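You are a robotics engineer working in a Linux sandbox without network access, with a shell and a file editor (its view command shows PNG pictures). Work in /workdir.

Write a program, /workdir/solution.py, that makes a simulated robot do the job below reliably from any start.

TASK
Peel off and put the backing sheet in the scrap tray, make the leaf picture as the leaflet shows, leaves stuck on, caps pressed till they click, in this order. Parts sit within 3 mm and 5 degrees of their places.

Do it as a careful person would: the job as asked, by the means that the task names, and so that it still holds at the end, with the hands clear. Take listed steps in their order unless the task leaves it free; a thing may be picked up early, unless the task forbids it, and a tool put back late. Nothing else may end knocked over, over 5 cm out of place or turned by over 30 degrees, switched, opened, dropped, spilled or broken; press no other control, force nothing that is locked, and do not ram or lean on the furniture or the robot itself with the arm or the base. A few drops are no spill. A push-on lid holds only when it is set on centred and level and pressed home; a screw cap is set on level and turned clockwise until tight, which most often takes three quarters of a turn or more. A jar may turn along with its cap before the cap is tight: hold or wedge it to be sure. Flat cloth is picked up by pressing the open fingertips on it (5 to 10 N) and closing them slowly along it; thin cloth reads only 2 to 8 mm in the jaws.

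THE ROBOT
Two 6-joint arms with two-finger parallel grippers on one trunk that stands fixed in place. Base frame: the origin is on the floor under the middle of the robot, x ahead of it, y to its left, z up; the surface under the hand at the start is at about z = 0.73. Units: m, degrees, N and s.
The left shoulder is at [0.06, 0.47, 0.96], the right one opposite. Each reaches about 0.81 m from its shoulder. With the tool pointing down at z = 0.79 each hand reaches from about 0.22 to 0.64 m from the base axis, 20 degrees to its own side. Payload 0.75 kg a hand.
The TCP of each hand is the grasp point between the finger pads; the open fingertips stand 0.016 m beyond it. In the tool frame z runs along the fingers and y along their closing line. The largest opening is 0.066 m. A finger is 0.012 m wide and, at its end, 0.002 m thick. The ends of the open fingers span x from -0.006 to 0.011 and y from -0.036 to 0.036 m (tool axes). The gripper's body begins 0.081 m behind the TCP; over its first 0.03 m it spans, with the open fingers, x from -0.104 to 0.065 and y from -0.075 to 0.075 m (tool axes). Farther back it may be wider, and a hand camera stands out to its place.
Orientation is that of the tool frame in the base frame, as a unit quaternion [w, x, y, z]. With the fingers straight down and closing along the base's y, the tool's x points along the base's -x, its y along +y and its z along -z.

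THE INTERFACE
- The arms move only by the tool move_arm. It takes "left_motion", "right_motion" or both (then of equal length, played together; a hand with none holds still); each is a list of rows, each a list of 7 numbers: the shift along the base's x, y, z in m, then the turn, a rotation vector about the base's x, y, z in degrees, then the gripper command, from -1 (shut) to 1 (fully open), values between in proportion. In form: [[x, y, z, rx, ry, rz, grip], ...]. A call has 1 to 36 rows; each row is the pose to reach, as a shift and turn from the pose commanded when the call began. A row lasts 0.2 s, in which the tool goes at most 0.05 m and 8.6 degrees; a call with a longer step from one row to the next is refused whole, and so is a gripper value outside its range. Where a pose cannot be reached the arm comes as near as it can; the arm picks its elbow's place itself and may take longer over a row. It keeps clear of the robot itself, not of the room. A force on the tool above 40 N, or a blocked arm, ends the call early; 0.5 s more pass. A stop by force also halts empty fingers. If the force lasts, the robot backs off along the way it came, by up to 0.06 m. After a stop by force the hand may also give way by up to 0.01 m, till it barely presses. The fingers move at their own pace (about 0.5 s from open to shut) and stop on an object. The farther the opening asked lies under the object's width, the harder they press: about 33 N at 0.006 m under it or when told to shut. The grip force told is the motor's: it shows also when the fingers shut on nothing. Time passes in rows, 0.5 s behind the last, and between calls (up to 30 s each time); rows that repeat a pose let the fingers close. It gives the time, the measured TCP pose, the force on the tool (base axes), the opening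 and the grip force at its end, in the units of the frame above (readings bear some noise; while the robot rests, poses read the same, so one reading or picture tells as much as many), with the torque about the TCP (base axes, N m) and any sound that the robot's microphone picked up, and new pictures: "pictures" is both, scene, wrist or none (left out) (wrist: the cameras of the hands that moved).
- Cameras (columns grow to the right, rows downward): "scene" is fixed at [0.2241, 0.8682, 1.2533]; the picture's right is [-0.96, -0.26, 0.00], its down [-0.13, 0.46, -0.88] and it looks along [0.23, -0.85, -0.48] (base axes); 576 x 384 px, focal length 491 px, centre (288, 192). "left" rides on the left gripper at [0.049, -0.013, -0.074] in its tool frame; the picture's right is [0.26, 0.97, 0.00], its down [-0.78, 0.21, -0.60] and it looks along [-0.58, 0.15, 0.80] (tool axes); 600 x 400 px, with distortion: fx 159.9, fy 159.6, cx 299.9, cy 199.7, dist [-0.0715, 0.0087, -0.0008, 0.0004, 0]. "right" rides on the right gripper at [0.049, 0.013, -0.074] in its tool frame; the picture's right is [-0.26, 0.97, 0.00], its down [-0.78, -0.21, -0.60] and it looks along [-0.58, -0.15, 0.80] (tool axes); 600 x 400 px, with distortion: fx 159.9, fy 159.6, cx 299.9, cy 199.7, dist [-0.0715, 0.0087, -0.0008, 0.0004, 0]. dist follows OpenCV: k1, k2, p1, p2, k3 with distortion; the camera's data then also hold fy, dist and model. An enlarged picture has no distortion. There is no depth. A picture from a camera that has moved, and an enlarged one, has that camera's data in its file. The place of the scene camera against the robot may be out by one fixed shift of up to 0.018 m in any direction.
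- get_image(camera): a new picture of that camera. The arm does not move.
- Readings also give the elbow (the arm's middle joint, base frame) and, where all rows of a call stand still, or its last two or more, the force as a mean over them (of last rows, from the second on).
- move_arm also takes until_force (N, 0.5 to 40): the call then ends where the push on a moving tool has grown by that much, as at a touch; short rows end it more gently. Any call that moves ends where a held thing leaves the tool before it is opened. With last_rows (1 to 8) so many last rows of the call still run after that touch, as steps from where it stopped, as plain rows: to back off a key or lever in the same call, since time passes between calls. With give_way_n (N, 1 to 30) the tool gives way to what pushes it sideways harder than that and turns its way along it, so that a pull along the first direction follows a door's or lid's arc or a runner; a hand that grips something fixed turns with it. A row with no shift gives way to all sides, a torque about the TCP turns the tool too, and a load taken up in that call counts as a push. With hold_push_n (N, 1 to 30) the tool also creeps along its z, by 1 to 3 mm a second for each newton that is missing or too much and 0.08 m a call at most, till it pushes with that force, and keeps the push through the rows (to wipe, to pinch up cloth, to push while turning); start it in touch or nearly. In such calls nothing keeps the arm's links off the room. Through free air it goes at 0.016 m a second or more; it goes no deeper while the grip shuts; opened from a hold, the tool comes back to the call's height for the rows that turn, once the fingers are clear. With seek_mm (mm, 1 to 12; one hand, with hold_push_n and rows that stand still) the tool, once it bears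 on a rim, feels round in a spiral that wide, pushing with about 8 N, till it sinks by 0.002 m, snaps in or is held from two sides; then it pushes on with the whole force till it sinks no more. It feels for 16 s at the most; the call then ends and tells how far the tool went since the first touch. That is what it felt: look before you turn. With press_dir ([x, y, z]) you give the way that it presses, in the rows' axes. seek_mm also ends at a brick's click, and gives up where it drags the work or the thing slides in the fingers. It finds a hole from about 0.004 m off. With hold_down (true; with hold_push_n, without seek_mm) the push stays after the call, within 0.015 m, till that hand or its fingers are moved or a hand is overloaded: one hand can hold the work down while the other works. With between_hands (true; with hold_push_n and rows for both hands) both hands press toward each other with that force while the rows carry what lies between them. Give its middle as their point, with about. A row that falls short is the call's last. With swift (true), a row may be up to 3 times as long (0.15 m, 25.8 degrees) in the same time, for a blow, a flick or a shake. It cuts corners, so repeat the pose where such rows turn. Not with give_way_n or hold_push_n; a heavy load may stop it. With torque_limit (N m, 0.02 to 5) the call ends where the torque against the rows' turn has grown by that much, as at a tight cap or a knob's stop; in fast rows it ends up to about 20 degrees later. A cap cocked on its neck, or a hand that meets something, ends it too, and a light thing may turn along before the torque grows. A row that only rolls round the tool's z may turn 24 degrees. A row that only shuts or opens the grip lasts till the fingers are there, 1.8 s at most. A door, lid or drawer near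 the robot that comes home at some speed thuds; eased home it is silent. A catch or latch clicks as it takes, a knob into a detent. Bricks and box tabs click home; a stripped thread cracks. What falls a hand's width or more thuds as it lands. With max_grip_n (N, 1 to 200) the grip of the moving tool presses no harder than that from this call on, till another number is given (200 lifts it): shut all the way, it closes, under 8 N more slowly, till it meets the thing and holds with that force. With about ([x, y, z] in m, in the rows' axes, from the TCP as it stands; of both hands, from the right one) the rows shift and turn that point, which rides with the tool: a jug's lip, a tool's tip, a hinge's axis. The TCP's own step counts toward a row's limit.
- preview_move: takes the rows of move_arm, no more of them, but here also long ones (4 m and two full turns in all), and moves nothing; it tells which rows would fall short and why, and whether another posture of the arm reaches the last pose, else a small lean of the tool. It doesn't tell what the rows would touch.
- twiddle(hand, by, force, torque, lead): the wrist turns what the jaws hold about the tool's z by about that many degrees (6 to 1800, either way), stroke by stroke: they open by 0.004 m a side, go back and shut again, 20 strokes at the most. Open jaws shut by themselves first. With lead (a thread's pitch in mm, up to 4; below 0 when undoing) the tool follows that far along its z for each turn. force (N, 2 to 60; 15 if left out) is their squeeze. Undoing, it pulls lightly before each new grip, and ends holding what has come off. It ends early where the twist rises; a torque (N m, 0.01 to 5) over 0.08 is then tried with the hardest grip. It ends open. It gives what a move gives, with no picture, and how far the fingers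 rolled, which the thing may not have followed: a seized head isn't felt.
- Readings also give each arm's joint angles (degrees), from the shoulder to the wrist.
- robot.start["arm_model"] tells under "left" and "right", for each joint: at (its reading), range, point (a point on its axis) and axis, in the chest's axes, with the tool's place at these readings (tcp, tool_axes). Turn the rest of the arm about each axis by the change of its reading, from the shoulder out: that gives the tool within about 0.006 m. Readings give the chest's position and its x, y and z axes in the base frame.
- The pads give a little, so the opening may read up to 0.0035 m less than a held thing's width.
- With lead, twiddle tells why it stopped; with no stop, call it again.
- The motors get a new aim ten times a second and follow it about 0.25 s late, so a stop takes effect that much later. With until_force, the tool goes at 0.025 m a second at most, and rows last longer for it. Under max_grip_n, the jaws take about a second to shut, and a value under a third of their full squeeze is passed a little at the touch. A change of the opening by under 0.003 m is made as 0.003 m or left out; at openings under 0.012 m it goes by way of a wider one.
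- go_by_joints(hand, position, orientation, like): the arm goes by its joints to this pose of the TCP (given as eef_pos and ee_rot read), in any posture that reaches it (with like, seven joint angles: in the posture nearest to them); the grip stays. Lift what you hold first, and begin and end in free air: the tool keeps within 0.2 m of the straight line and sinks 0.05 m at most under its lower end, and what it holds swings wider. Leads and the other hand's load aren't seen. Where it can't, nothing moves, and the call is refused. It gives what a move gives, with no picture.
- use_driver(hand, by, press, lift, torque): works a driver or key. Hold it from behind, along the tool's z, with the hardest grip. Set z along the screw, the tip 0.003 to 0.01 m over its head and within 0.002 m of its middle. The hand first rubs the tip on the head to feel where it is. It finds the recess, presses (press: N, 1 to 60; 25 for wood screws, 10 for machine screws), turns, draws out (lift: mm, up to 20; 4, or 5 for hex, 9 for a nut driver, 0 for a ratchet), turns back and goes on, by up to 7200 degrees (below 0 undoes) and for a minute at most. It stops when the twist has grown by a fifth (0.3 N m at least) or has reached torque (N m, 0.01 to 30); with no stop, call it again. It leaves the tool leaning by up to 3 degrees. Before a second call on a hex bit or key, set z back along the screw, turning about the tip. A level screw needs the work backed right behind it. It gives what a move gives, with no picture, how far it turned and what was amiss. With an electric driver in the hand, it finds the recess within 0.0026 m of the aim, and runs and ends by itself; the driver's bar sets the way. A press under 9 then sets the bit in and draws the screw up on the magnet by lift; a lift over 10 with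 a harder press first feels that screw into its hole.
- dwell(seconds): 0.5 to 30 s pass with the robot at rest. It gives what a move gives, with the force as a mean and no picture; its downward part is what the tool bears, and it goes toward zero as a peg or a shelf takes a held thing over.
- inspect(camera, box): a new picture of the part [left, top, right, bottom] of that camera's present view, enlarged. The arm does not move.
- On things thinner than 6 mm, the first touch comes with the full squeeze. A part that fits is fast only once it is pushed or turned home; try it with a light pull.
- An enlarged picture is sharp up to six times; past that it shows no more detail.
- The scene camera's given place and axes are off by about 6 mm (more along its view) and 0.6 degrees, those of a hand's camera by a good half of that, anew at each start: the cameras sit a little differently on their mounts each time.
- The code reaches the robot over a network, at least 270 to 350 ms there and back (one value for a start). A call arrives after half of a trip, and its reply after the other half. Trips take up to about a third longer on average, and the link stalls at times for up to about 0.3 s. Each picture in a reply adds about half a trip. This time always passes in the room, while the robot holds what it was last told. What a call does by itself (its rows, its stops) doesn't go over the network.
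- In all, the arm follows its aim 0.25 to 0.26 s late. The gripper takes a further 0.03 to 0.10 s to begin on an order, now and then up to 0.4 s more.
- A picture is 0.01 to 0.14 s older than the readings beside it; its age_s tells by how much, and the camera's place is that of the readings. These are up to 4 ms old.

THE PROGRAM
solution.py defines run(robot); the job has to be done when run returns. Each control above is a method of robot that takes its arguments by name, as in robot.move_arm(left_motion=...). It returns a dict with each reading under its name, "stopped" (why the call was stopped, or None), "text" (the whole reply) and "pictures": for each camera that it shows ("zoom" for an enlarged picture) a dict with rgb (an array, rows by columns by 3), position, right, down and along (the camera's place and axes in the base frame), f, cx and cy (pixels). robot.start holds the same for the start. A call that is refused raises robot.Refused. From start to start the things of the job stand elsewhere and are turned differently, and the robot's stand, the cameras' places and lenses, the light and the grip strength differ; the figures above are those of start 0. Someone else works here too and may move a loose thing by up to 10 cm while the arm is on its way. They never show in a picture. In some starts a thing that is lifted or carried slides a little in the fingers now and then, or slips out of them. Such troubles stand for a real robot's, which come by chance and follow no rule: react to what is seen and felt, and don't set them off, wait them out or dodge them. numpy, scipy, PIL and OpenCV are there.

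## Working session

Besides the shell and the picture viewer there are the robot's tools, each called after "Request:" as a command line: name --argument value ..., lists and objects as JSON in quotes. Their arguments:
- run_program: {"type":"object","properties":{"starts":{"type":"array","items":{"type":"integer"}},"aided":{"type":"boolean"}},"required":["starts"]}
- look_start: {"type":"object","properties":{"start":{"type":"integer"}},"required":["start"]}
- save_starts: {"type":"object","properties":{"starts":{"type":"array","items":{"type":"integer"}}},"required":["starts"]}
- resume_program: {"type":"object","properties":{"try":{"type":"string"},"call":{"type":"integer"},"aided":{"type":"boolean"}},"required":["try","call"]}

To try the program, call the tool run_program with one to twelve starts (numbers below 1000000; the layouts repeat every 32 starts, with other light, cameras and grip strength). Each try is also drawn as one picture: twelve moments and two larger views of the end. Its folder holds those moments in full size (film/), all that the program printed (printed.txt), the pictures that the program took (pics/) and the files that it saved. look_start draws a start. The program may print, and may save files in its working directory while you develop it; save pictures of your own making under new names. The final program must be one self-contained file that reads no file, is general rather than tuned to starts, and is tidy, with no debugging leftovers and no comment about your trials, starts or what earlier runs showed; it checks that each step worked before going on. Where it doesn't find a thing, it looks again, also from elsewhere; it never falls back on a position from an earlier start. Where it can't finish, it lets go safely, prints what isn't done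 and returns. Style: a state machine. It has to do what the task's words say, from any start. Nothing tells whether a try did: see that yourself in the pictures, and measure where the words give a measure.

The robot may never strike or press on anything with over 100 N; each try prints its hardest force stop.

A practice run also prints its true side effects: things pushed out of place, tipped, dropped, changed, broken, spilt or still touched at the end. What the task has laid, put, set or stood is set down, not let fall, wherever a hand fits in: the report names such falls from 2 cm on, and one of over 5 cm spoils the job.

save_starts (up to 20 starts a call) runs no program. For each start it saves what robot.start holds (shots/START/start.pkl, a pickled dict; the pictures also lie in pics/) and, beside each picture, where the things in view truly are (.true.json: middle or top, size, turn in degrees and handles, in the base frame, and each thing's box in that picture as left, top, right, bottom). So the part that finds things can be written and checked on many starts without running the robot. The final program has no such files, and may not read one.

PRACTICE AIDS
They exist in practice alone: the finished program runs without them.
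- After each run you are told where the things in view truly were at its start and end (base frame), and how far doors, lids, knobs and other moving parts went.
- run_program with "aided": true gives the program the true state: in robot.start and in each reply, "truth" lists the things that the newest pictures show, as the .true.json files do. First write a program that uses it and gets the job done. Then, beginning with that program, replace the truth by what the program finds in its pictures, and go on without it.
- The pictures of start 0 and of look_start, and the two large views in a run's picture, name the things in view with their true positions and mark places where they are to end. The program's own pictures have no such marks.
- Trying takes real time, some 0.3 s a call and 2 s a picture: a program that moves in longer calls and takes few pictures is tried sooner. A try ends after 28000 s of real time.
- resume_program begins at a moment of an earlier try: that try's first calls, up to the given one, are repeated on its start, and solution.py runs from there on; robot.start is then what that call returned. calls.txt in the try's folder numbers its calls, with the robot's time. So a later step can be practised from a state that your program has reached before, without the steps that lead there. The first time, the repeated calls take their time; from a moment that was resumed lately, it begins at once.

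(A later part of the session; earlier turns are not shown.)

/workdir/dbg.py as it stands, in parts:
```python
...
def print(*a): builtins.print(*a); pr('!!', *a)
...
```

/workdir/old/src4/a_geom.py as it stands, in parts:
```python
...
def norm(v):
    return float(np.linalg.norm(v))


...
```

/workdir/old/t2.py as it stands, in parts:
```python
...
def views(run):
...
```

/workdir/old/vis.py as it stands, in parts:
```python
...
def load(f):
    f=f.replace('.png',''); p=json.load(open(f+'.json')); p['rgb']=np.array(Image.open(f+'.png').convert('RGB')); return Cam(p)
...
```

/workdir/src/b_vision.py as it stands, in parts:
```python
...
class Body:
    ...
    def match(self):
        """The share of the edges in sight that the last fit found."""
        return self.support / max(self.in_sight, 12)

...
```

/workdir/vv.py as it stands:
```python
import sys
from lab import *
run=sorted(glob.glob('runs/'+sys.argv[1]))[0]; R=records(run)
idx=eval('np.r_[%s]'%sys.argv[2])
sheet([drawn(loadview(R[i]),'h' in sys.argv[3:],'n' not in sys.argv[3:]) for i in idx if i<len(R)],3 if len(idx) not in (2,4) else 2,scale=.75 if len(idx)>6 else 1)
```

```bash
cd /workdir; grep -n -B9 "Setback: the panel doesn" runs/069_start278/out.txt | grep -v nudge | cut -c1-200; grep -n "PRESS_CAP\|CENTRE" runs/069_start278/out.txt | tr '\n' ';'; ls runs/069_start278/*.pkl | tr '\n' ' '; grep -n "class Leaf" -A22 src/d_parts.py | cut -c1-160; grep -n "class Frame" -A14 src/d_parts.py
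```

```text
251-PRESS_CAP c681 t936.9 
252-  REACH_FOR c681 t936.9 cap right cost 0.63 tilt 42>42 head -50>54 to [  45. -132.   20.] y58 l0
253-      look 216 r [-1.4  2.5 -0.6  0.2  0.2  0.3] cap0.68/86 scr0.40/94 bac0.81/36 
254-    find cap 0.71/53 [-127. -256.    5.] y5 l0 0.6s
255-    CLASH 0.0 leeway 0.004
256-      look 218 r [-0.6  0.5  0.2  0.1  0.  -0.1] scr0.41/94 cap0.62/84 
257-      look 220 r [-0.3  0.7 -0.2  0.2 -0.  -0. ] scr0.41/74 cap0.61/84 
258-    picked gap 0.0136 [-0.1 -0.   0.4 -0.  -0.2 -0. ]
259-      look 222 r [ 0.1 -4.7 -2.9 -0.5  0.4 -0.1] pin0.08/22 scr0.61/64 bac0.96/28 gre0.17/64 ora0.14/47 fra0.15/54 cap0.88/16 H[-0.2 -0.  -0.1  0.   0.5 -0. ]
260:!! Setback: the panel doesn't show where it was
--
267-      look 226 r [-1.7  2.2  1.7  0.6  0.2  0.1] scr0.46/105 bac0.79/41 cap0.73/83 
268-    find cap 0.72/53 [-129. -252.    5.] y5 l0 0.6s
269-    CLASH 0.0 leeway 0.004
270-      look 228 r [-0.   0.  -0.   0.1 -0.   0.1] scr0.38/93 cap0.64/84 
271-      look 230 r [-0.1  0.4  0.1  0.1  0.2  0. ] scr0.38/85 cap0.64/80 
272-    picked gap 0.0136 [ 0.7 -0.   0.6  0.1 -0.6  0.2]
273-      look 232 r [ 0.2 -1.8 -2.4 -0.3 -0.1  0.1] pin0.32/22 scr0.58/61 bac0.98/26 gre0.21/68 ora0.21/48 fra0.72/59 cap0.90/18 H[-0.  -0.  -0.   0.   0.3 -0. ]
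274-      look 234 r [ 0.3  0.4 -0.3 -0.  -0.4  0.3] pin0.47/16 scr0.58/63 bac0.98/32 gre0.14/64 ora0.10/52 pur0.26/37 fra0.65/57 cap0.59/27 H[ 0.  -0.  -0.1  0.   0.6 -0. ]
275-      look 236 r [-0.  -0.   0.1  0.   0.   0. ] pin0.49/14 scr0.58/63 bac0.98/32 gre0.05/65 ora0.05/44 pur0.28/37 fra0.67/58 cap0.60/27 H[ 0.  -0.  -0.1  0.   0.8 -0. ]
276:!! Setback: the panel doesn't show where it was
204:PRESS_CAP c520 t721.7 ;219:PRESS_CAP c563 t779.8 ;237:PRESS_CAP c635 t872.5 ;251:PRESS_CAP c681 t936.9 ;263:PRESS_CAP c716 t995.0 ;279:PRESS_CAP c764 t1068.8 ;296:PRESS_CAP c828 t1156.8 ;297:CENTRE_PANEL c828 t1156.8 ;309:CENTRE_PANEL c865 t1210.8 ;runs/069_start278/state_0039.pkl runs/069_start278/state_0103.pkl runs/069_start278/state_0157.pkl runs/069_start278/state_0214.pkl runs/069_start278/state_0233.pkl runs/069_start278/state_0293.pkl runs/069_start278/state_0350.pkl runs/069_start278/state_0393.pkl runs/069_start278/state_0463.pkl runs/069_start278/state_0520.pkl runs/069_start278/state_0563.pkl runs/069_start278/state_0635.pkl runs/069_start278/state_0681.pkl runs/069_start278/state_0716.pkl runs/069_start278/state_0764.pkl runs/069_start278/state_0828.pkl runs/069_start278/state_0865.pkl runs/069_start278/views.pkl 287:class Leaf(Part):
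288-    half, thick, wall, symmetry, speck, cell = 0.03, 0.006, 0.003, 2 * np.pi, 0.004, 0.0002
289-    contrast = np.array([[0.4, 0.4, 0.2, 0.0], [0.0, 0.0, 0.0, -0.7]])
290-
291-    def __init__(self, colour, hue, polygon, window, yaw):
292-        super().__init__(outline=polygon_edges(polygon, 0.0018))
293-        self.name, self.hue, self.polygon = f"{colour} leaf", hue, polygon
294-        self.place = Pose.flat((*np.multiply(window, WINDOW_AT), self.thick), yaw)
295-        inside = cv2.fillPoly(np.zeros((400, 400), np.uint8), [np.round(polygon / self.cell + 200).astype(np.int32)], 1)
296-        self.distances = self.cell * (cv2.distanceTransform(1 - inside, cv2.DIST_L2, 5)
297-                                      - cv2.distanceTransform(inside, cv2.DIST_L2, 5))
298-        points, headings, costs = self._firm_lines()
299-        tilts = TILTS[2:]
300-        self.holds = pads_at(points[:, None, None], headings[:, None, None] + [[0], [np.pi]], tilts, 0.0029).listed()
301-        self.hold_costs = (costs[:, None, None] - costs.min() + tilt_cost([tilts, tilts])).ravel()
302-
303-    def _firm_lines(self):
304-        """Closing lines between two opposite tips that stay firm when the fingers come a little off.
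305-
306-        Those that pass far from its middle cost more, since the finger that touches first turns it."""
307-        edges = polygon_edges(self.polygon, 0.0002)
308-        headings, offsets, band = np.arange(-10, 190, 2) * DEG, np.arange(-18, 18.1, 0.5) * MM, 0.0047
309-        slopes, middles = np.zeros((2, len(headings), len(offsets)))
258:class Frame(Part):
259-    name, half, thick, wall = "frame", 0.092, 0.008, 0.008
260-    place, gap, play, least_match = Pose(UP * thick), 0.022, lying(0.001, 0.4 * DEG), 0.56
261-    slack = spread_of((0.001, 0.0003, 0.001), (0.5 * DEG, 1 * DEG, 0.5 * DEG))
262-
263-    def __init__(self):
264-        windows = [square_edges(WINDOW_HALF, 0.006, corner * WINDOW_AT, -1) for corner in CORNERS]
265-        super().__init__(outline=Edges.joined([square_edges(self.half, 0.003), *windows]))
266-        offsets, tilts = np.array([0.018, 0.024, 0.032, 0.045, 0.06])[:, None], TILTS[3:]
267-        self.holds = pads_at(times(offsets, -AHEAD) - UP * 0.003, 0, tilts, 0.0035).listed()
268-        self.hold_costs = (6 * (offsets - offsets[0]) + tilt_cost(tilts)).ravel()
269-
270-    def silhouette(self, eye):
271-        edges = super().silhouette(eye)
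272-        return edges[np.abs(edges.points).max(1) < PIN_AT] if self.base else edges
```

```bash
cd /workdir; grep -n "def sheet" -A8 lab.py | cut -c1-200; python vv.py 069_start278 221,222,235,236; sed -n 279,295p runs/069_start278/out.txt | cut -c1-190
```

```text
13:def sheet(ims,cols=3,out='/tmp/m.png',scale=1):
14-    ims=[cv2.resize(i,None,fx=scale,fy=scale,interpolation=cv2.INTER_AREA) if scale!=1 else i for i in ims]
15-    h=max(i.shape[0] for i in ims); w=max(i.shape[1] for i in ims); M=np.zeros((h*-(-len(ims)//cols),w*cols,3),np.uint8)
16-    for k,i in enumerate(ims): M[k//cols*h:,k%cols*w:][:i.shape[0],:i.shape[1]]=i
17-    Image.fromarray(M).save(out)
18-def tw(x): return np.r_[x[:3]*1e3,x[3:]/DEG]
19-def loadview(rec):
20-    tag,d,pts=rec
21-    im=d['rgb'] if d['rgb'].ndim==3 else cv2.imdecode(d['rgb'],1)
PRESS_CAP c764 t1068.8 
      look 238 r [ 1.6 -0.9 -1.3 -0.2 -0.2 -0. ] mat0.93/32 scr0.67/186 bac0.75/166 pur0.65/31 fra0.80/48 
    find cap 0.89/52 [-128. -250.    5.] y5 l0 1.8s
  REACH_FOR c770 t1076.2 cap right cost 0.64 tilt 42>42 head -50>54 to [  45. -131.   20.] y59 l0
      look 240 r [-1.1  2.2  2.3  0.5  0.2 -0. ] scr0.47/103 bac0.80/38 cap0.73/80 
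    find cap 0.74/53 [-130. -249.    5.] y5 l0 0.7s
    CLASH 0.0 leeway 0.004
      look 242 r [-0.   0.3  0.3  0.1 -0.1  0.1] scr0.39/95 cap0.63/86 
      look 244 r [ 0.1  0.2  0.4  0.  -0.1  0. ] scr0.42/82 cap0.62/80 
    picked gap 0.0136 [ 0.7 -0.   0.2 -0.4 -1.  -0.4]
      look 246 r [-1.1 -0.8 -3.2 -0.3  0.3  0. ] pin0.28/22 scr0.57/60 bac0.98/27 gre0.24/67 ora0.17/49 fra0.71/60 cap0.92/18 H[ 0.1 -0.  -0.   0.   0.2 -0. ]
      look 248 r [-0.2  0.1  0.5  0.1 -0.3  0.4] pin0.38/23 scr0.64/63 bac0.96/31 gre0.20/67 ora0.13/48 pur0.16/33 fra0.64/59 cap0.64/27 H[ 0.1 -0.  -0.   0.   0.5 -0. ]
      look 250 r [ 0.1  0.3  0.5  0.1 -0.   0.2] pin0.48/21 scr0.72/62 bac0.94/31 gre0.15/69 ora0.07/47 pur0.19/34 fra0.68/62 cap0.67/27 H[ 0.1 -0.  -0.   0.   0.8 -0. ]
    sink 13 [-0.1 -0.2 12.   0.  -0.1  0.3] [ 1.4  0.9  2.1  0.8 -0.7 -0.5]
   REPLY 823 1151.3 ['heard: snap']
     press 18 [ 0.5 -0.8 -1.5  0.2 -0.1 -0.3] [-4.1, -2.8, 18.3]
      look 252 r [-0.1 -0.2 -0.1  0.  -0.2  0.2] mat0.74/44 scr0.48/65 bac0.95/29 red0.42/32 gre0.32/73 ora0.19/53 pur0.12/33 fra0.76/66 cap0.46/53 
```

View /tmp/m.png

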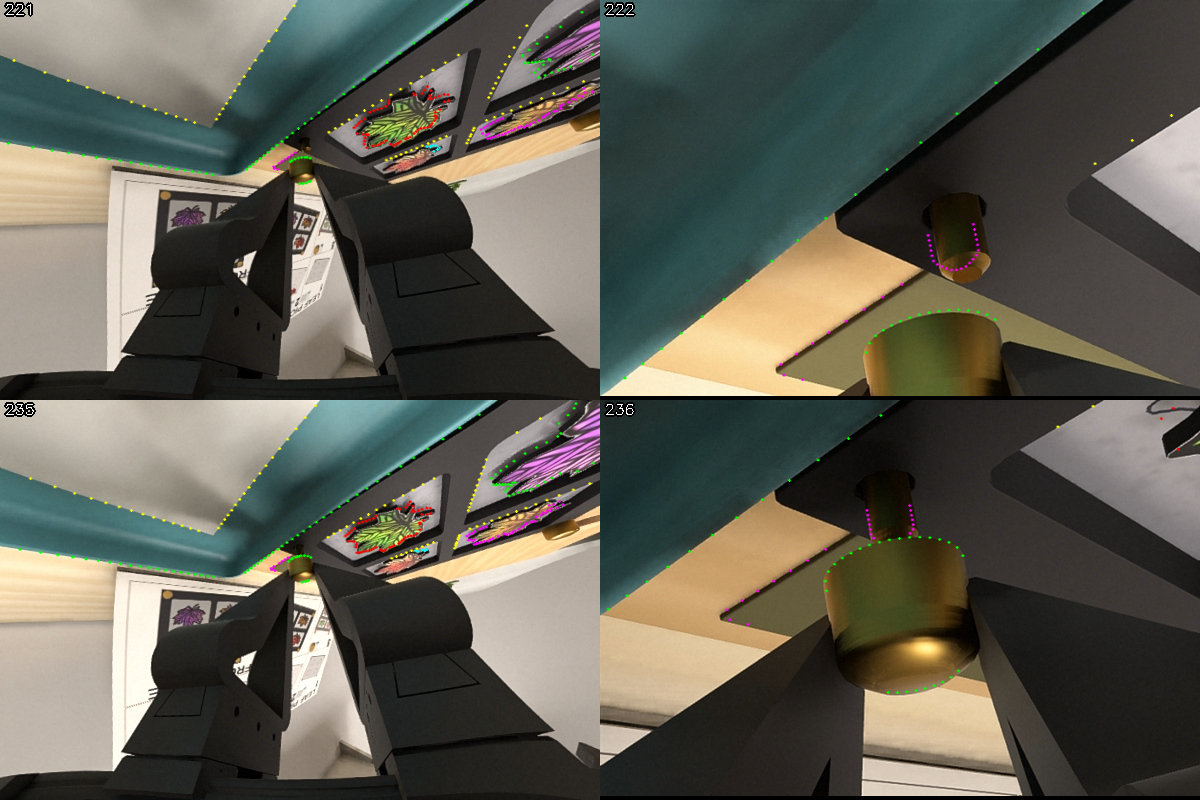

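```bash
cd /workdir; cat > /tmp/el.py <<'P'
import glob,pickle,re,numpy as np,collections
T=collections.defaultdict(list); P=[]
for d in sorted(glob.glob('runs/06[0359]_start*')):
    try: f=open(d+'/views.pkl','rb')
    except OSError: continue
    R={}
    while True:
        try: n,v,_=pickle.load(f); R[n]=(v['p'],v['bodies'])
        except EOFError: break
    for l in open(d+'/out.txt'):
        m=re.match(r'\s+look (\d+)',l)
        if not m: continue
        eye,B=R[int(m[1])]; fr=any(b[0]=='frame' and b[3] for b in B)
        S={k:(float(a),int(c)) for k,a,c in re.findall(r'([a-z]{3})(\d\.\d\d)/(\d+)',l)}
        for name,p,_,base in B:
            if 'leaf' in name and base and name[:3] in S:
                v=eye-p; el=np.degrees(np.arcsin(v[2]/np.linalg.norm(v)))
                T[fr,int(el//5*5)].append(S[name[:3]][0])
for k in sorted(T):
    if k[1]<65: a=np.array(T[k]); print(k,len(a),np.percentile(a,[5,25,50,75]).round(2))
P
python /tmp/el.py; sed -n '/^class Leaf/,/^class Hole/p' src/d_parts.py | sed -n '36,70p'
```

```text
(False, 5) 16 [0.21 0.28 0.29 0.32]
(False, 10) 28 [0.16 0.23 0.29 0.33]
(False, 15) 88 [0.24 0.33 0.4  0.5 ]
(False, 20) 119 [0.26 0.42 0.53 0.58]
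(False, 25) 178 [0.29 0.52 0.6  0.65]
(False, 30) 183 [0.36 0.56 0.62 0.68]
(False, 35) 147 [0.42 0.61 0.69 0.73]
(False, 40) 148 [0.42 0.59 0.69 0.72]
(False, 45) 98 [0.26 0.55 0.66 0.71]
(False, 50) 93 [0.54 0.59 0.66 0.7 ]
(False, 55) 150 [0.52 0.59 0.64 0.68]
(False, 60) 118 [0.49 0.6  0.64 0.67]
(True, 5) 16 [0.02 0.11 0.22 0.29]
(True, 10) 54 [0.02 0.05 0.1  0.18]
(True, 15) 80 [0.05 0.11 0.18 0.26]
(True, 20) 186 [0.11 0.21 0.28 0.35]
(True, 25) 252 [0.1  0.25 0.32 0.38]
(True, 30) 238 [0.24 0.34 0.42 0.49]
(True, 35) 199 [0.31 0.42 0.49 0.57]
(True, 40) 240 [0.4  0.51 0.57 0.62]
(True, 45) 226 [0.45 0.53 0.58 0.64]
(True, 50) 156 [0.38 0.52 0.59 0.64]
(True, 55) 200 [0.44 0.52 0.59 0.63]
(True, 60) 117 [0.37 0.5  0.6  0.66]
                                      if 0 < headings[row] + DEG < np.pi])
        costs += 0.4 * (np.abs(offsets) > 0.006)
        points = np.c_[offsets[columns], middles[rows, columns], np.full(len(rows), -0.0015)]
        return Pose.flat(0 * UP, headings[rows])(points), headings[rows], costs[rows, columns]

    @property
    def underside(self):
        """It is thinner toward its rim."""
        points = super().underside
        return points + times((length(points[:, :2]) > self.half / 2) * (self.thick - self.wall), UP)

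    def guesses(self, view, centre, half):
        return [guess for guess in super().guesses(view, centre, half) if not self._other_colour(view, guess)]

    def _other_colour(self, view, guess):
        _, colours, seen = view.from_above(guess.p, 0.014, 0.001)
        tint = (colours[..., :3] * seen[..., None]).sum((0, 1)) @ along(np.arange(3) * 120 * DEG)
        hues = np.array([row[1] for row in DESIGN])
        clear = length(tint) > 0.07 * (colours[..., :3] * seen[..., None]).sum()
        return clear and abs(wrap(bearing(tint) - self.hue)) > np.abs(wrap(bearing(tint) - hues)).min() + 12 * DEG

    def clearance(self, xy):
        cells = np.round(xy / self.cell + 200)
        inner = np.clip(cells, 0, 399).astype(int)
        return self.distances[inner[..., 1], inner[..., 0]] + self.cell * length(cells - inner)


class Hole(Body):
```

```bash
cd /workdir; ls; ls src old | head -80; wc -l src/*.py; cat build.sh; cat dbg.py dbg3.py dbg4.py
```

```text
__pycache__
build.sh
c1.py
c10.py
c11.py
c12.py
c13.py
c14.py
c15.py
c16.py
c17.py
c18.py
c19.py
c2.py
c20.py
c21.py
c22.py
c23.py
c24.py
c25.py
c3.py
c4.py
c5.py
c6.py
c7.py
c8.py
c9.py
caps.py
dbg.py
dbg2.py
dbg3.py
dbg4.py
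ed.py
exp.py
lab.py
lg.sh
old
pics
res.py
rp.py
rp2.py
rp3.py
runs
shots
solution.py
src
start0
t1.py
t2.py
tab.py
vv.py
old:
dbg.py
dev.py
dev2.py
exp.py
fing.py
lab.py
masks.pkl
mont.py
sim.py
solution_final_057.py
solution_final_062.py
solution_final_068.py
src4
src_062
src_ctx10
src_ctx11
src_ctx13
src_ctx8
src_ctx9
t1.py
t10.py
t11.py
t12.py
t13.py
t14.py
t2.py
t3.py
t4.py
t5.py
t6.py
t7.py
t8.py
t9.py
trk.py
vis.py

src:
a_geom.py
b_vision.py
c_grip.py
d_parts.py
e_hand.py
f_scene.py
g_plan.py
h_worker.py
i_job.py
   172 src/a_geom.py
   256 src/b_vision.py
    52 src/c_grip.py
   454 src/d_parts.py
   245 src/e_hand.py
   254 src/f_scene.py
   159 src/g_plan.py
   299 src/h_worker.py
   260 src/i_job.py
  2151 total
#!/bin/bash
cd /workdir; python - "$@" <<'P'
import sys,glob
parts=[open(f).read().strip('\n') for f in sorted(glob.glob('src/[a-y]_*.py'))+sys.argv[1:]]
open('solution.py','w').write('\n\n\n'.join(parts)+'\n')
P
python -m py_compile solution.py
# ======== dev helpers
import pickle, time, traceback, builtins
np.set_printoptions(precision=1, suppress=True, linewidth=220)
G = dict(job=None, n=0, calls=0, truth={})
def pr(*a): builtins.print(*a, file=open('out.txt', 'a'))
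def print(*a): builtins.print(*a); pr('!!', *a)
def tw(x): return np.r_[x[:3] * 1e3, x[3:] / DEG]
def things(r):
    T = r.get('truth') or []; return T.get('things', T) if isinstance(T, dict) else T
_call0 = Link.call
def _call1(self, control, **a):
    r = _call0(self, control, **a); G['calls'] += 1; G['t'] = r.get('time_s', G.get('t'))
    extra = [l[:200] for l in r['text'].split('\n') if l.startswith(('heard', 'stopped')) or 'out of reach' in l]
    if extra: pr('   REPLY', G['calls'], G['t'], extra)
    if things(r): G['truth'] = things(r)
    return r
Link.call = _call1
def keep(view, bodies):
    G['n'] += 1
    d = dict(rgb=cv2.imencode('.jpg', view.colour[..., :3].astype(np.uint8), [1, 97, cv2.IMWRITE_JPEG_SAMPLING_FACTOR, cv2.IMWRITE_JPEG_SAMPLING_FACTOR_444])[1], focal=view.focal, centre=view.centre, dist=view.dist, p=view.pose.p, R=view.pose.R, hidden=cv2.imencode('.png', view.hidden)[1].ravel(),
             bodies=[(b.name, b.pose.p, b.pose.R, b.base is not None) for b in bodies])
    pickle.dump((G['n'] - 1, d, [b.edges_in(view, bodies).points.astype(np.float32) for b in bodies]), open('views.pkl', 'ab'))
    return G['n'] - 1
_look0 = Scene.look
def _look1(self, hand, *a):
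    p0 = hand.pose; views = _look0(self, hand, *a); B = self.known + ([hand.held] if hand.held else [])
    if hand.held: hand.held.pose = hand.pose @ hand.hold
    for v in views: n = keep(v, B)
    pr('      look', n, hand.side[0], tw(hand.pose - p0), ' '.join('%s%.2f/%d' % (b.name[:3], b.match, b.in_sight) for b in B if b.in_sight > 25 or b is hand.held or b.name == 'pin' and b.in_sight), ('H%s' % tw(hand.hold - G['hold'])) if hand.held and 'hold' in G else '')
    return views
Scene.look = _look1
def rel(S, pose): p = S.mat.pose.inverse() @ pose; return '%s y%.0f l%.0f' % ((p.p * 1e3).round(), p.yaw / DEG, p.lean / DEG)
_find0 = Scene.find
def _find1(self, hand, part, *a):
    t0 = time.time(); ok = _find0(self, hand, part, *a)
    pr('    find' if ok else '      nofind', part.name, ('%.2f/%d %s' % (part.match, part.in_sight, rel(self, part.pose))) if ok else '', '%.1fs' % (time.time() - t0))
    return ok
Scene.find = _find1
_fit0 = fit_edges
def fit_edges(views, bodies, *a, **k):
    r = _fit0(views, bodies, *a, **k)
    if bodies and type(bodies[0]) is Body: G['cal'] = (views[0], bodies[0])
    return r
_cal0 = Hand.calibrate
def _cal1(self):
    m0 = self.mount; ok = _cal0(self); pr('    calib %.2f' % G['cal'][1].match, keep(G['cal'][0], []), tw(self.mount - self._read_pose().inverse() @ self.wide.told)); return ok
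Hand.calibrate = _cal1
def logged(cls, name, fmt=lambda *a: ''):
    f0 = getattr(cls, name)
    def f1(self, *a, **k):
        pr(('' if cls is Job else '  ') + name.upper(), 'c%d' % G['calls'], 't%s' % G.get('t'), fmt(self, *a)); return f0(self, *a, **k)
    setattr(cls, name, f1)
for n in ('survey', 'peel', 'lay_leaf', 'lay_frame', 'press_cap', 'centre_panel', 'check'): logged(Job, n)
def wfmt(w, part, way):
    t = way.start @ way.tool; g = (way.goal or way.start) @ way.tool
    return '%s %s cost %.2f tilt %.0f>%.0f head %.0f>%.0f to %s' % (part.name, way.hand.side, way.cost, tilt_of(t) / DEG, tilt_of(g) / DEG, heading_of(t) / DEG, heading_of(g) / DEG, rel(w.scene, way.goal or way.start))
logged(Worker, 'reach_for', wfmt); logged(Worker, 'back_off')
_slide0 = Worker.drag
def _slide1(self, handle, goal, **k):
    G['dragging'] = goal
    try: _slide0(self, handle, goal, **k)
    finally: G['dragging'] = G['loud'] = None
    pr('  SLID', tw(self.scene.panel.pose - goal), now('foil'))
_open0 = Hand.open_to
def _open1(self, gap):
    S = G['job'].scene; d = G.get('dragging') and (gap == 0 or self.opening == 0); p0 = self.pose
    if d: pr('      before fingers', gap, 'believed', tw(S.panel.pose - G['dragging']), 'hand', p0.p * 1e3, now('foil'))
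    _open0(self, gap)
    if d: pr('      after fingers', tw(self.pose - p0), self.gap, now('foil'))
Hand.open_to = _open1
Worker.drag = _slide1
_pick0 = Worker.pick
def _pick1(self, part, way):
    _pick0(self, part, way); G['hold'] = self.hand.hold; pr('    picked gap', self.hand.gap, tw(self.hand.hold - way.tool.inverse()))
Worker.pick = _pick1
_sink0 = Worker.sink
def _sink1(self, goal, *a):
    h = self.hand; m0 = -h.miss(goal, h.hold.p); c = G['calls']; ok = _sink0(self, goal, *a); pr('    sink', G['calls'] - c, tw(m0), tw(-h.miss(goal, h.hold.p))); return ok
Worker.sink = _sink1
_press0 = Hand.press
def _press1(self, goal, point, force):
    r = _press0(self, goal, point, force); pr('     press', force, tw(-self.miss(goal, point)), self.reading('contact_force')); return r
Hand.press = _press1
def now(*names):
    if not things(G['robot'].start): return ''
    r = G['job'].worker.link.call('get_image', camera='scene')
    return ' '.join('%s%s/%.0f/%d' % (t['name'][:4], (np.array(t['centre']) * 1e3), t['yaw'] + 90, t['tilt']) for t in things(r) if 'centre' in t and any(n in t['name'] for n in names))
_mis0 = Job.misplacement
def _mis1(self, part):
    m = _mis0(self, part); place = (self.scene.mat if part is self.scene.panel else self.scene.panel).pose @ part.place; pr('    placed', part.name, '%.2f' % m, tw(part.nearest_to(place) - place)[[0, 1, 5]]); return m
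Job.misplacement = _mis1
_nudge0 = Hand.nudge
def _nudge1(self, goal, point, weights, trust=0.35):
    j0, s0 = self.joints, self.sag; r = _nudge0(self, goal, point, weights, trust)
    line = '        nudge miss %s want %s got %s sag %s F %s' % (tw(self.miss(goal, point)), np.round((self.aim - s0 - j0) / DEG * 10), np.round((self.joints - j0) / DEG * 10), np.round(self.sag / DEG * 10), self.reading('contact_force'))
    G.setdefault('nudges', []).append(line)
    if G.get('loud'): pr(line)
    return r
Hand.nudge = _nudge1
_settle0 = Hand.settle
def _settle1(self, goal, point=FINGER_TIP, *a, **k):
    G['nudges'] = ['        start %s joints %s' % (tw(self.miss(goal, point)), self.joints / DEG)]
    try: return _settle0(self, goal, point, *a, **k)
    except Setback:
        pr('      FAILED settle in', traceback.extract_stack()[-2].name, a, k, '\n' + '\n'.join(G['nudges'])); G['nudges'] = []; raise
    finally:
        if len(G['nudges']) > 12: pr('      SLOW settle\n' + '\n'.join(G['nudges']))
Hand.settle = _settle1
class Saver(pickle.Pickler):
    def persistent_id(self, o):
        if o is G['robot']: return 'ROBOT'
        if isinstance(o, type) and globals().get(o.__name__) is o and o.__module__ == Job.__module__: return o.__name__
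        if isinstance(o, State): return 'State.' + o.name
        if isinstance(o, np.ndarray) and o.size > 200000: return 'NONE'
class Loader(pickle.Unpickler):
    def persistent_load(self, name): return G['robot'] if name == 'ROBOT' else None if name == 'NONE' else eval(name)
def saving(name):
    f0 = getattr(Job, name)
    def f1(self):
        import gzip
        with gzip.open('state_%04d.pkl' % G['calls'], 'wb', 1) as f: Saver(f).dump(self)
        return f0(self)
    setattr(Job, name, f1)
for n in ('peel', 'lay_leaf', 'lay_frame', 'press_cap', 'centre_panel'): saving(n)
def run(robot):
    G['robot'] = robot; t0 = time.time()
    if globals().get('RESUME'):
        import gzip
        job = Loader(gzip.open('/workdir/runs/%s/state_%04d.pkl' % RESUME)).load(); G['calls'] = RESUME[1]
        for h in job.worker.hands: h.mount = getattr(h.mount, 'pose', h.mount)
        job.faults = []; job.scene.failed_reaches = getattr(job.scene, 'failed_reaches', []); pr('resumed', job.worker.link.readings['time_s'], robot.start['time_s']); job.worker.link.readings.update(robot.start)
    else: job = Job(robot)
    G['job'] = job
    try: job.run()
    except Exception: pr(traceback.format_exc())
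    pr('END t', G.get('t'), 'calls', G['calls'], 'real %.0f' % (time.time() - t0), 'cpu %.0f' % time.process_time())

_clash0 = Scene.clash
def _clash1(self, tool, part):
    c = _clash0(self, tool, part)
    if part.name == 'cap': pr('    CLASH %.1f' % (c * 1e3), 'leeway', part.leeway)
    return 0.004 if globals().get('SHALLOW') else c
Scene.clash = _clash1
RESUME = ('063_start253', 670)
_clash2 = Scene.clash
def _clash3(self, tool, part):
    c = _clash2(self, tool, part)
    return -0.005 if part.name == 'cap' and part.pose.p[2] < 0.74 else c
Scene.clash = _clash3
```

```bash
cd /workdir; cat src/f_scene.py
```

```text
# ---------------------------------------------------------------- what lies where

def snapshot(things):
    return [(thing, dict(vars(thing))) for thing in things]


def restore(states):
    for thing, state in states:
        vars(thing).update(state)


def best_of(things, trials):
    """Runs each trial from the same state of the things, and keeps the state after the one that scores highest."""
    start, results = snapshot(things), []
    for trial in trials:
        restore(start)
        results.append((trial(), snapshot(things)))
    score, states = max(results, key=lambda result: result[0], default=(0, start))
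    restore(states)
    return score


def match_of(parts, unseen=0.0):
    """The share of their edges in sight that the last fit found; a few edges count for little."""
    in_sight = sum(part.in_sight for part in parts)
    return (sum(part.support for part in parts) + unseen * max(60 - in_sight, 0)) / max(in_sight, 60)


class Scene:
    """The parts of the job. Those in known lie at a known place, and are followed in every picture."""

    def __init__(self):
        self.mat, self.board, self.stands = Mat(), Board(), Stands()
        self.panel, self.sheet, self.tray, self.frame = Panel(), Sheet(), Tray(), Frame()
        self.leaves = [Leaf(*row) for row in DESIGN]
        self.pins, self.caps = [Pin(corner) for corner in CORNERS], [Cap() for _ in CORNERS]
        self.known, self.failed_reaches = [], []

    def note(self, part, pose, spread, base=None):
        part.put(pose, spread, base)
        if part not in self.known:
            self.known.append(part)

    def forget(self, part):
        if part in self.known:
            self.known.remove(part)

    def doubt(self, part):
        """Has a loose part looked for anew; one on the panel is found with the panel."""
        if part.base is None:
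            self.forget(part)

    def loose(self, parts):
        return [part for part in parts if part.base is None]

    @property
    def on_panel(self):
        """The panel and all that rides on it."""
        return [part for part in self.known if self.panel in (part, part.base)]

    def loosen_panel(self, shift, yaw):
        """The panel may have gone about this far, and what rides on it as far as its play allows."""
        self.panel.loosen(lying(shift, yaw))
        for part in self.on_panel:
            part.loosen(part.play)

    def obstacles(self, but=None):
        """All that stands up from the table, other than this part and what rides on it."""
        return [part for part in (self.board, self.stands, *self.known) if but is None or but not in (part, part.base)]

    def floor(self, points, margin=0.0, but=None):
        """The height of the highest thing within the margin of each point."""
        heights = [np.where(part.distance(points) < margin, part.top, TABLE_Z) for part in self.obstacles(but)]
        if self.tray in self.known:
            heights.append(np.where(self.tray.contains(points), self.tray.top - self.tray.depth, TABLE_Z))
        return np.max(heights, 0)

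    def crowding(self, tools, part):
        """0 where the open fingers have room round the part, 1 where they would touch something else.

        It is in between where a reach with much the same tilt has failed."""
        points = tools[..., None](gripper_points(part.gap))
        room = np.min([np.where(points[..., 2] < other.top + 0.0005, other.distance(points), 1).min(-1)
                       for other in self.obstacles(part)], 0)
        return np.maximum(np.clip(1 - room / 0.005, 0, 2), 0.85 * (1 - 0.6 ** self.failures(tools)))

    def failures(self, tools):
        """How many reaches to much the same place, with much the same tilt, have failed."""
        return sum((length(tools.p - tool.p) < 0.03) & (np.abs(tilt_of(tools) - tilt_of(tool)) < 15 * DEG)
                   for tool in self.failed_reaches)

    def clash(self, tool, part):
        """How far the open fingers would have to rise to be well clear of what lies beside the part."""
        points = tool(gripper_points(part.gap))
        return max(np.max(self.floor(points, 0.005, part) - points[:, 2]), 0)

    def on_table(self, points):
        """Whether the points lie on the job's own table, in front of the leaflet."""
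        local = self.mat.pose.inverse()(points)
        return (local[..., 0] > -0.264) & (local[..., 0] < 0.16) & (np.abs(local[..., 1]) < 0.42)

    def look(self, hand, *focus):
        """Updates the hand, what it holds and all that it sees; each focus holds points to be enlarged."""
        views = [hand.picture()] + [hand.zoom(points) for points in focus]
        held = [hand.held] if hand.held else []
        if hand.held and hand.held is not self.sheet:
            self._follow_held(hand, views)
        elif hand.held:
            hand.held.pose = hand.pose @ hand.hold
        best_of([hand, *views, *self.known], self._trials(hand, views, held))
        return views

    def _trials(self, hand, views, screens):
        """A fit from what is known; if the mat or the panel then match badly, also one that doubts it."""
        yield lambda: self._follow(hand, views, screens, 0)
        if not hand.located or (self.mat.in_sight > 40 and self.mat.match < 0.4):
            yield lambda: 0.85 * self._follow(hand, views, screens, 0.4) * (self.mat.match > 0.5)
        elif match_of(self.on_panel, unseen=1) < 0.4:
            yield lambda: 0.85 * self._follow(hand, views, screens, 0.2) * (match_of(self.on_panel) > 0.45)

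    def _follow(self, hand, views, screens, doubt):
        """Fits the hand and the known parts. Parts that don't show where they should have no say, and stay."""
        hand.doubt(doubt)
        before, sight = [(part, part.local, part.spread) for part in self.known], snapshot([hand, *views])
        if doubt:
            self.loosen_panel(doubt * 0.01, doubt * 3 * DEG)
        for part in self.loose(self.known[1:]):
            part.loosen(lying(0.0003, 0.2 * DEG * (part not in self.caps)))
        priors, tries = snapshot(self.known), 60 if doubt else 12
        hand.fit(views, self.known, screens, tries)
        strays = [part for part in self.known
                  if max(other.match for other in self.known if part in (other, other.base)) < 0.25]
        for part, local, spread in before:
            if part in strays:
                part.local, part.spread = local, spread
        if sum(part.in_sight for part in strays) > 40:
            restore(sight + [(part, state) for part, state in priors if part not in strays])
            hand.fit(views, [part for part in self.known if part not in strays], screens + strays, tries)
        return sum(part.support for part in self.known)

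    def _follow_held(self, hand, views):
        part, axes = hand.held, np.kron(np.eye(2), hand.pose.R)

        def fit(factor):
            part.put(hand.pose @ part.gripped(hand.hold), axes @ part.slack * factor)
            fit_edges(views[1:] or views, [part])
            return part.match - 0.02 * factor

        best_of([part], [lambda: fit(1), lambda: fit(6)])
        if part.match > part.least_match:
            hand.hold = hand.pose.inverse() @ part.pose
        part.pose = hand.pose @ hand.hold

    def find_mat(self, hand):
        """Looks for the mat with the panel on it, and ties the frame of the scene to it."""
        view, mat, panel = hand.picture(), self.mat, self.panel

        def fit(guess):
            mat.put(guess.levelled(MAT_Z), lying(0.03, 4 * DEG))
            panel.put(guess.levelled(MAT_Z + panel.thick), lying(0.002, 1 * DEG), mat)
            hand.fit([view], [mat, panel], tries=40)
            return (mat.match + panel.match) / 2 * (min(mat.in_sight, panel.in_sight) > 45)

        guesses = search(view, [mat, panel], np.array([0.53, 0, MAT_Z + 0.003]), 0.25)
        if best_of([hand, view, mat, panel], [lambda: 0.45] + [partial(fit, guess) for guess in guesses]) <= 0.45:
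            return False
        self.note(mat, mat.pose, spread_of())
        for part in (self.board, self.stands):
            part.put(mat.pose @ part.place, spread_of())
        self.note(panel, panel.pose, lying(0.003, 1.5 * DEG))
        for pin in self.pins:
            self.note(pin, panel.pose @ pin.place, lying(0.0002, 0), panel)
        self.note(self.sheet, panel.pose, spread_of(), panel)
        return True

    def find_panel(self, view):
        """Checks that the panel, with all that rides on it, matches the view; if not, looks for it nearby."""
        panel, before, riders = self.panel, self.panel.pose, self.on_panel
        if match_of(riders, unseen=0.7) > 0.3:
            return True

        def fit(guess):
            panel.put(guess.levelled(before.p[2]), lying(0.005, 3 * DEG))
            panel.pose = panel.nearest_to(before)
            fit_edges([view], riders)
            return match_of(riders)

        top = self.frame if self.frame.base else panel
        guesses = search(view, [top], top.pose.p, 0.13)
        return best_of(riders, [lambda: 0.45] + [partial(fit, guess) for guess in guesses]) > 0.45

    def find(self, hand, part, view, centre, half, hints=()):
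        """Looks for the part in the view, within half of the centre, and notes how it lies."""
        self.forget(part)
        eye = view.pose.p
        for guess in [*part.guesses(view, centre, half), *hints]:
            if not self.on_table(guess.p) or self._taken(part, eye, guess.p):
                continue
            large = part.half * view.focal[0] / length(guess.p - eye) > 35 or part.half > 0.05
            close = view if large else hand.zoom(guess.p + CORNERS * (part.half + 0.008))
            stances = self._stances(part, eye, guess, hints)
            trials = [partial(self._fit_stance, part, close, *stance) for stance in stances]
            if best_of([part], [lambda: part.least_match] + trials) > part.least_match:
                self.note(part, part.pose, part.spread)
                return True
        return False

    def _stances(self, part, eye, guess, hints):
        """The ways in which the part may rest where it seems to show. A lean that was seen before counts as likely."""
        for seed in [guess] + [hint for hint in hints if 0.002 < length(hint.p - guess.p) < 0.012]:
            for axes, height, spread, oddness in part.stances(seed):
                yield from ((Pose(point, axes), height, spread, oddness) for point in self._rests(eye, seed.p, height))
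        if part in (self.frame, *self.leaves):
            spread = spread_of((0.003, 0.003, 0), (3 * DEG, 3 * DEG, 4 * DEG))
            yield from ((pose, 0, spread, 0.05) for pose in self._leanings(part, eye, guess))
            yield from ((hint, 0, spread / 2, -0.1) for hint in hints if hint.lean > 3 * DEG)

    def _taken(self, part, eye, point):
        """Whether another small part is known to lie on the line of sight to the point."""
        return any(length(crossing(point[None], eye, other.pose.p[2]) - other.pose.p[:2]) < max(other.half, 0.012)
                   for other in self.known if other.half < 0.05 and other.half * 4 > part.half)

    def _rests(self, eye, point, height):
        """The points on a line of sight that lie at this height over something, or nearly over it."""
        levels = np.unique(np.round(self.floor(point + lattice(*[np.arange(-0.03, 0.031, 0.003)] * 2)), 3))
        points = eye + times((levels + height - eye[2]) / (point[2] - eye[2]), point - eye)
        return points[np.abs(self.floor(points[:, None] + CORNERS * 0.004) - levels[:, None]).min(1) < 0.001]

    def _leanings(self, part, eye, guess):
        """The poses on a line of sight in which a flat part lies across other things.

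        It rests on the lowest plane that clears them all; near an edge it may tip either way."""
        poses = {}
        for lever in (0 * UP, *CORNERS * 0.003):
            pose = guess
            for _ in range(3):
                points = pose(part.underside)
                terms = np.c_[(points - pose.p)[:, :2], np.ones(len(points))]
                plane = linprog(lever + UP, -terms, -self.floor(points), bounds=(None, None)).x
                normal, z = unit(UP - plane * [1, 1, 0]), plane[2] + part.thick
                pose = Pose((*crossing(guess.p[None], eye, z)[0], z), turn(np.cross(UP, normal)) @ turn(UP * guess.yaw))
            if pose.lean > 2 * DEG or z > self.floor(pose.p) + part.thick + 0.002:
                poses[tuple(np.round(normal * 10))] = pose
        return poses.values()

    def _fit_stance(self, part, view, pose, height, spread, oddness):
        """The part may seem a little nearer or farther than it is; where its height is given, it ends at that."""
        sight = unit(pose.p - view.pose.p)
        part.put(pose, np.c_[spread, np.r_[0.003 * sight, 0, 0, 0]])
        fit_edges([view], [part], screens=self.known, tries=6)
        score = part.support / max(part.in_sight, 36) + part.evidence(view) - oddness
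        if not spread[2].any():
            part.put(part.pose.shifted(sight * (pose.p[2] - part.pose.p[2]) / sight[2]), spread * 0.3)
        return score - part.misfit(self.floor, pose.p[2] - height)
```

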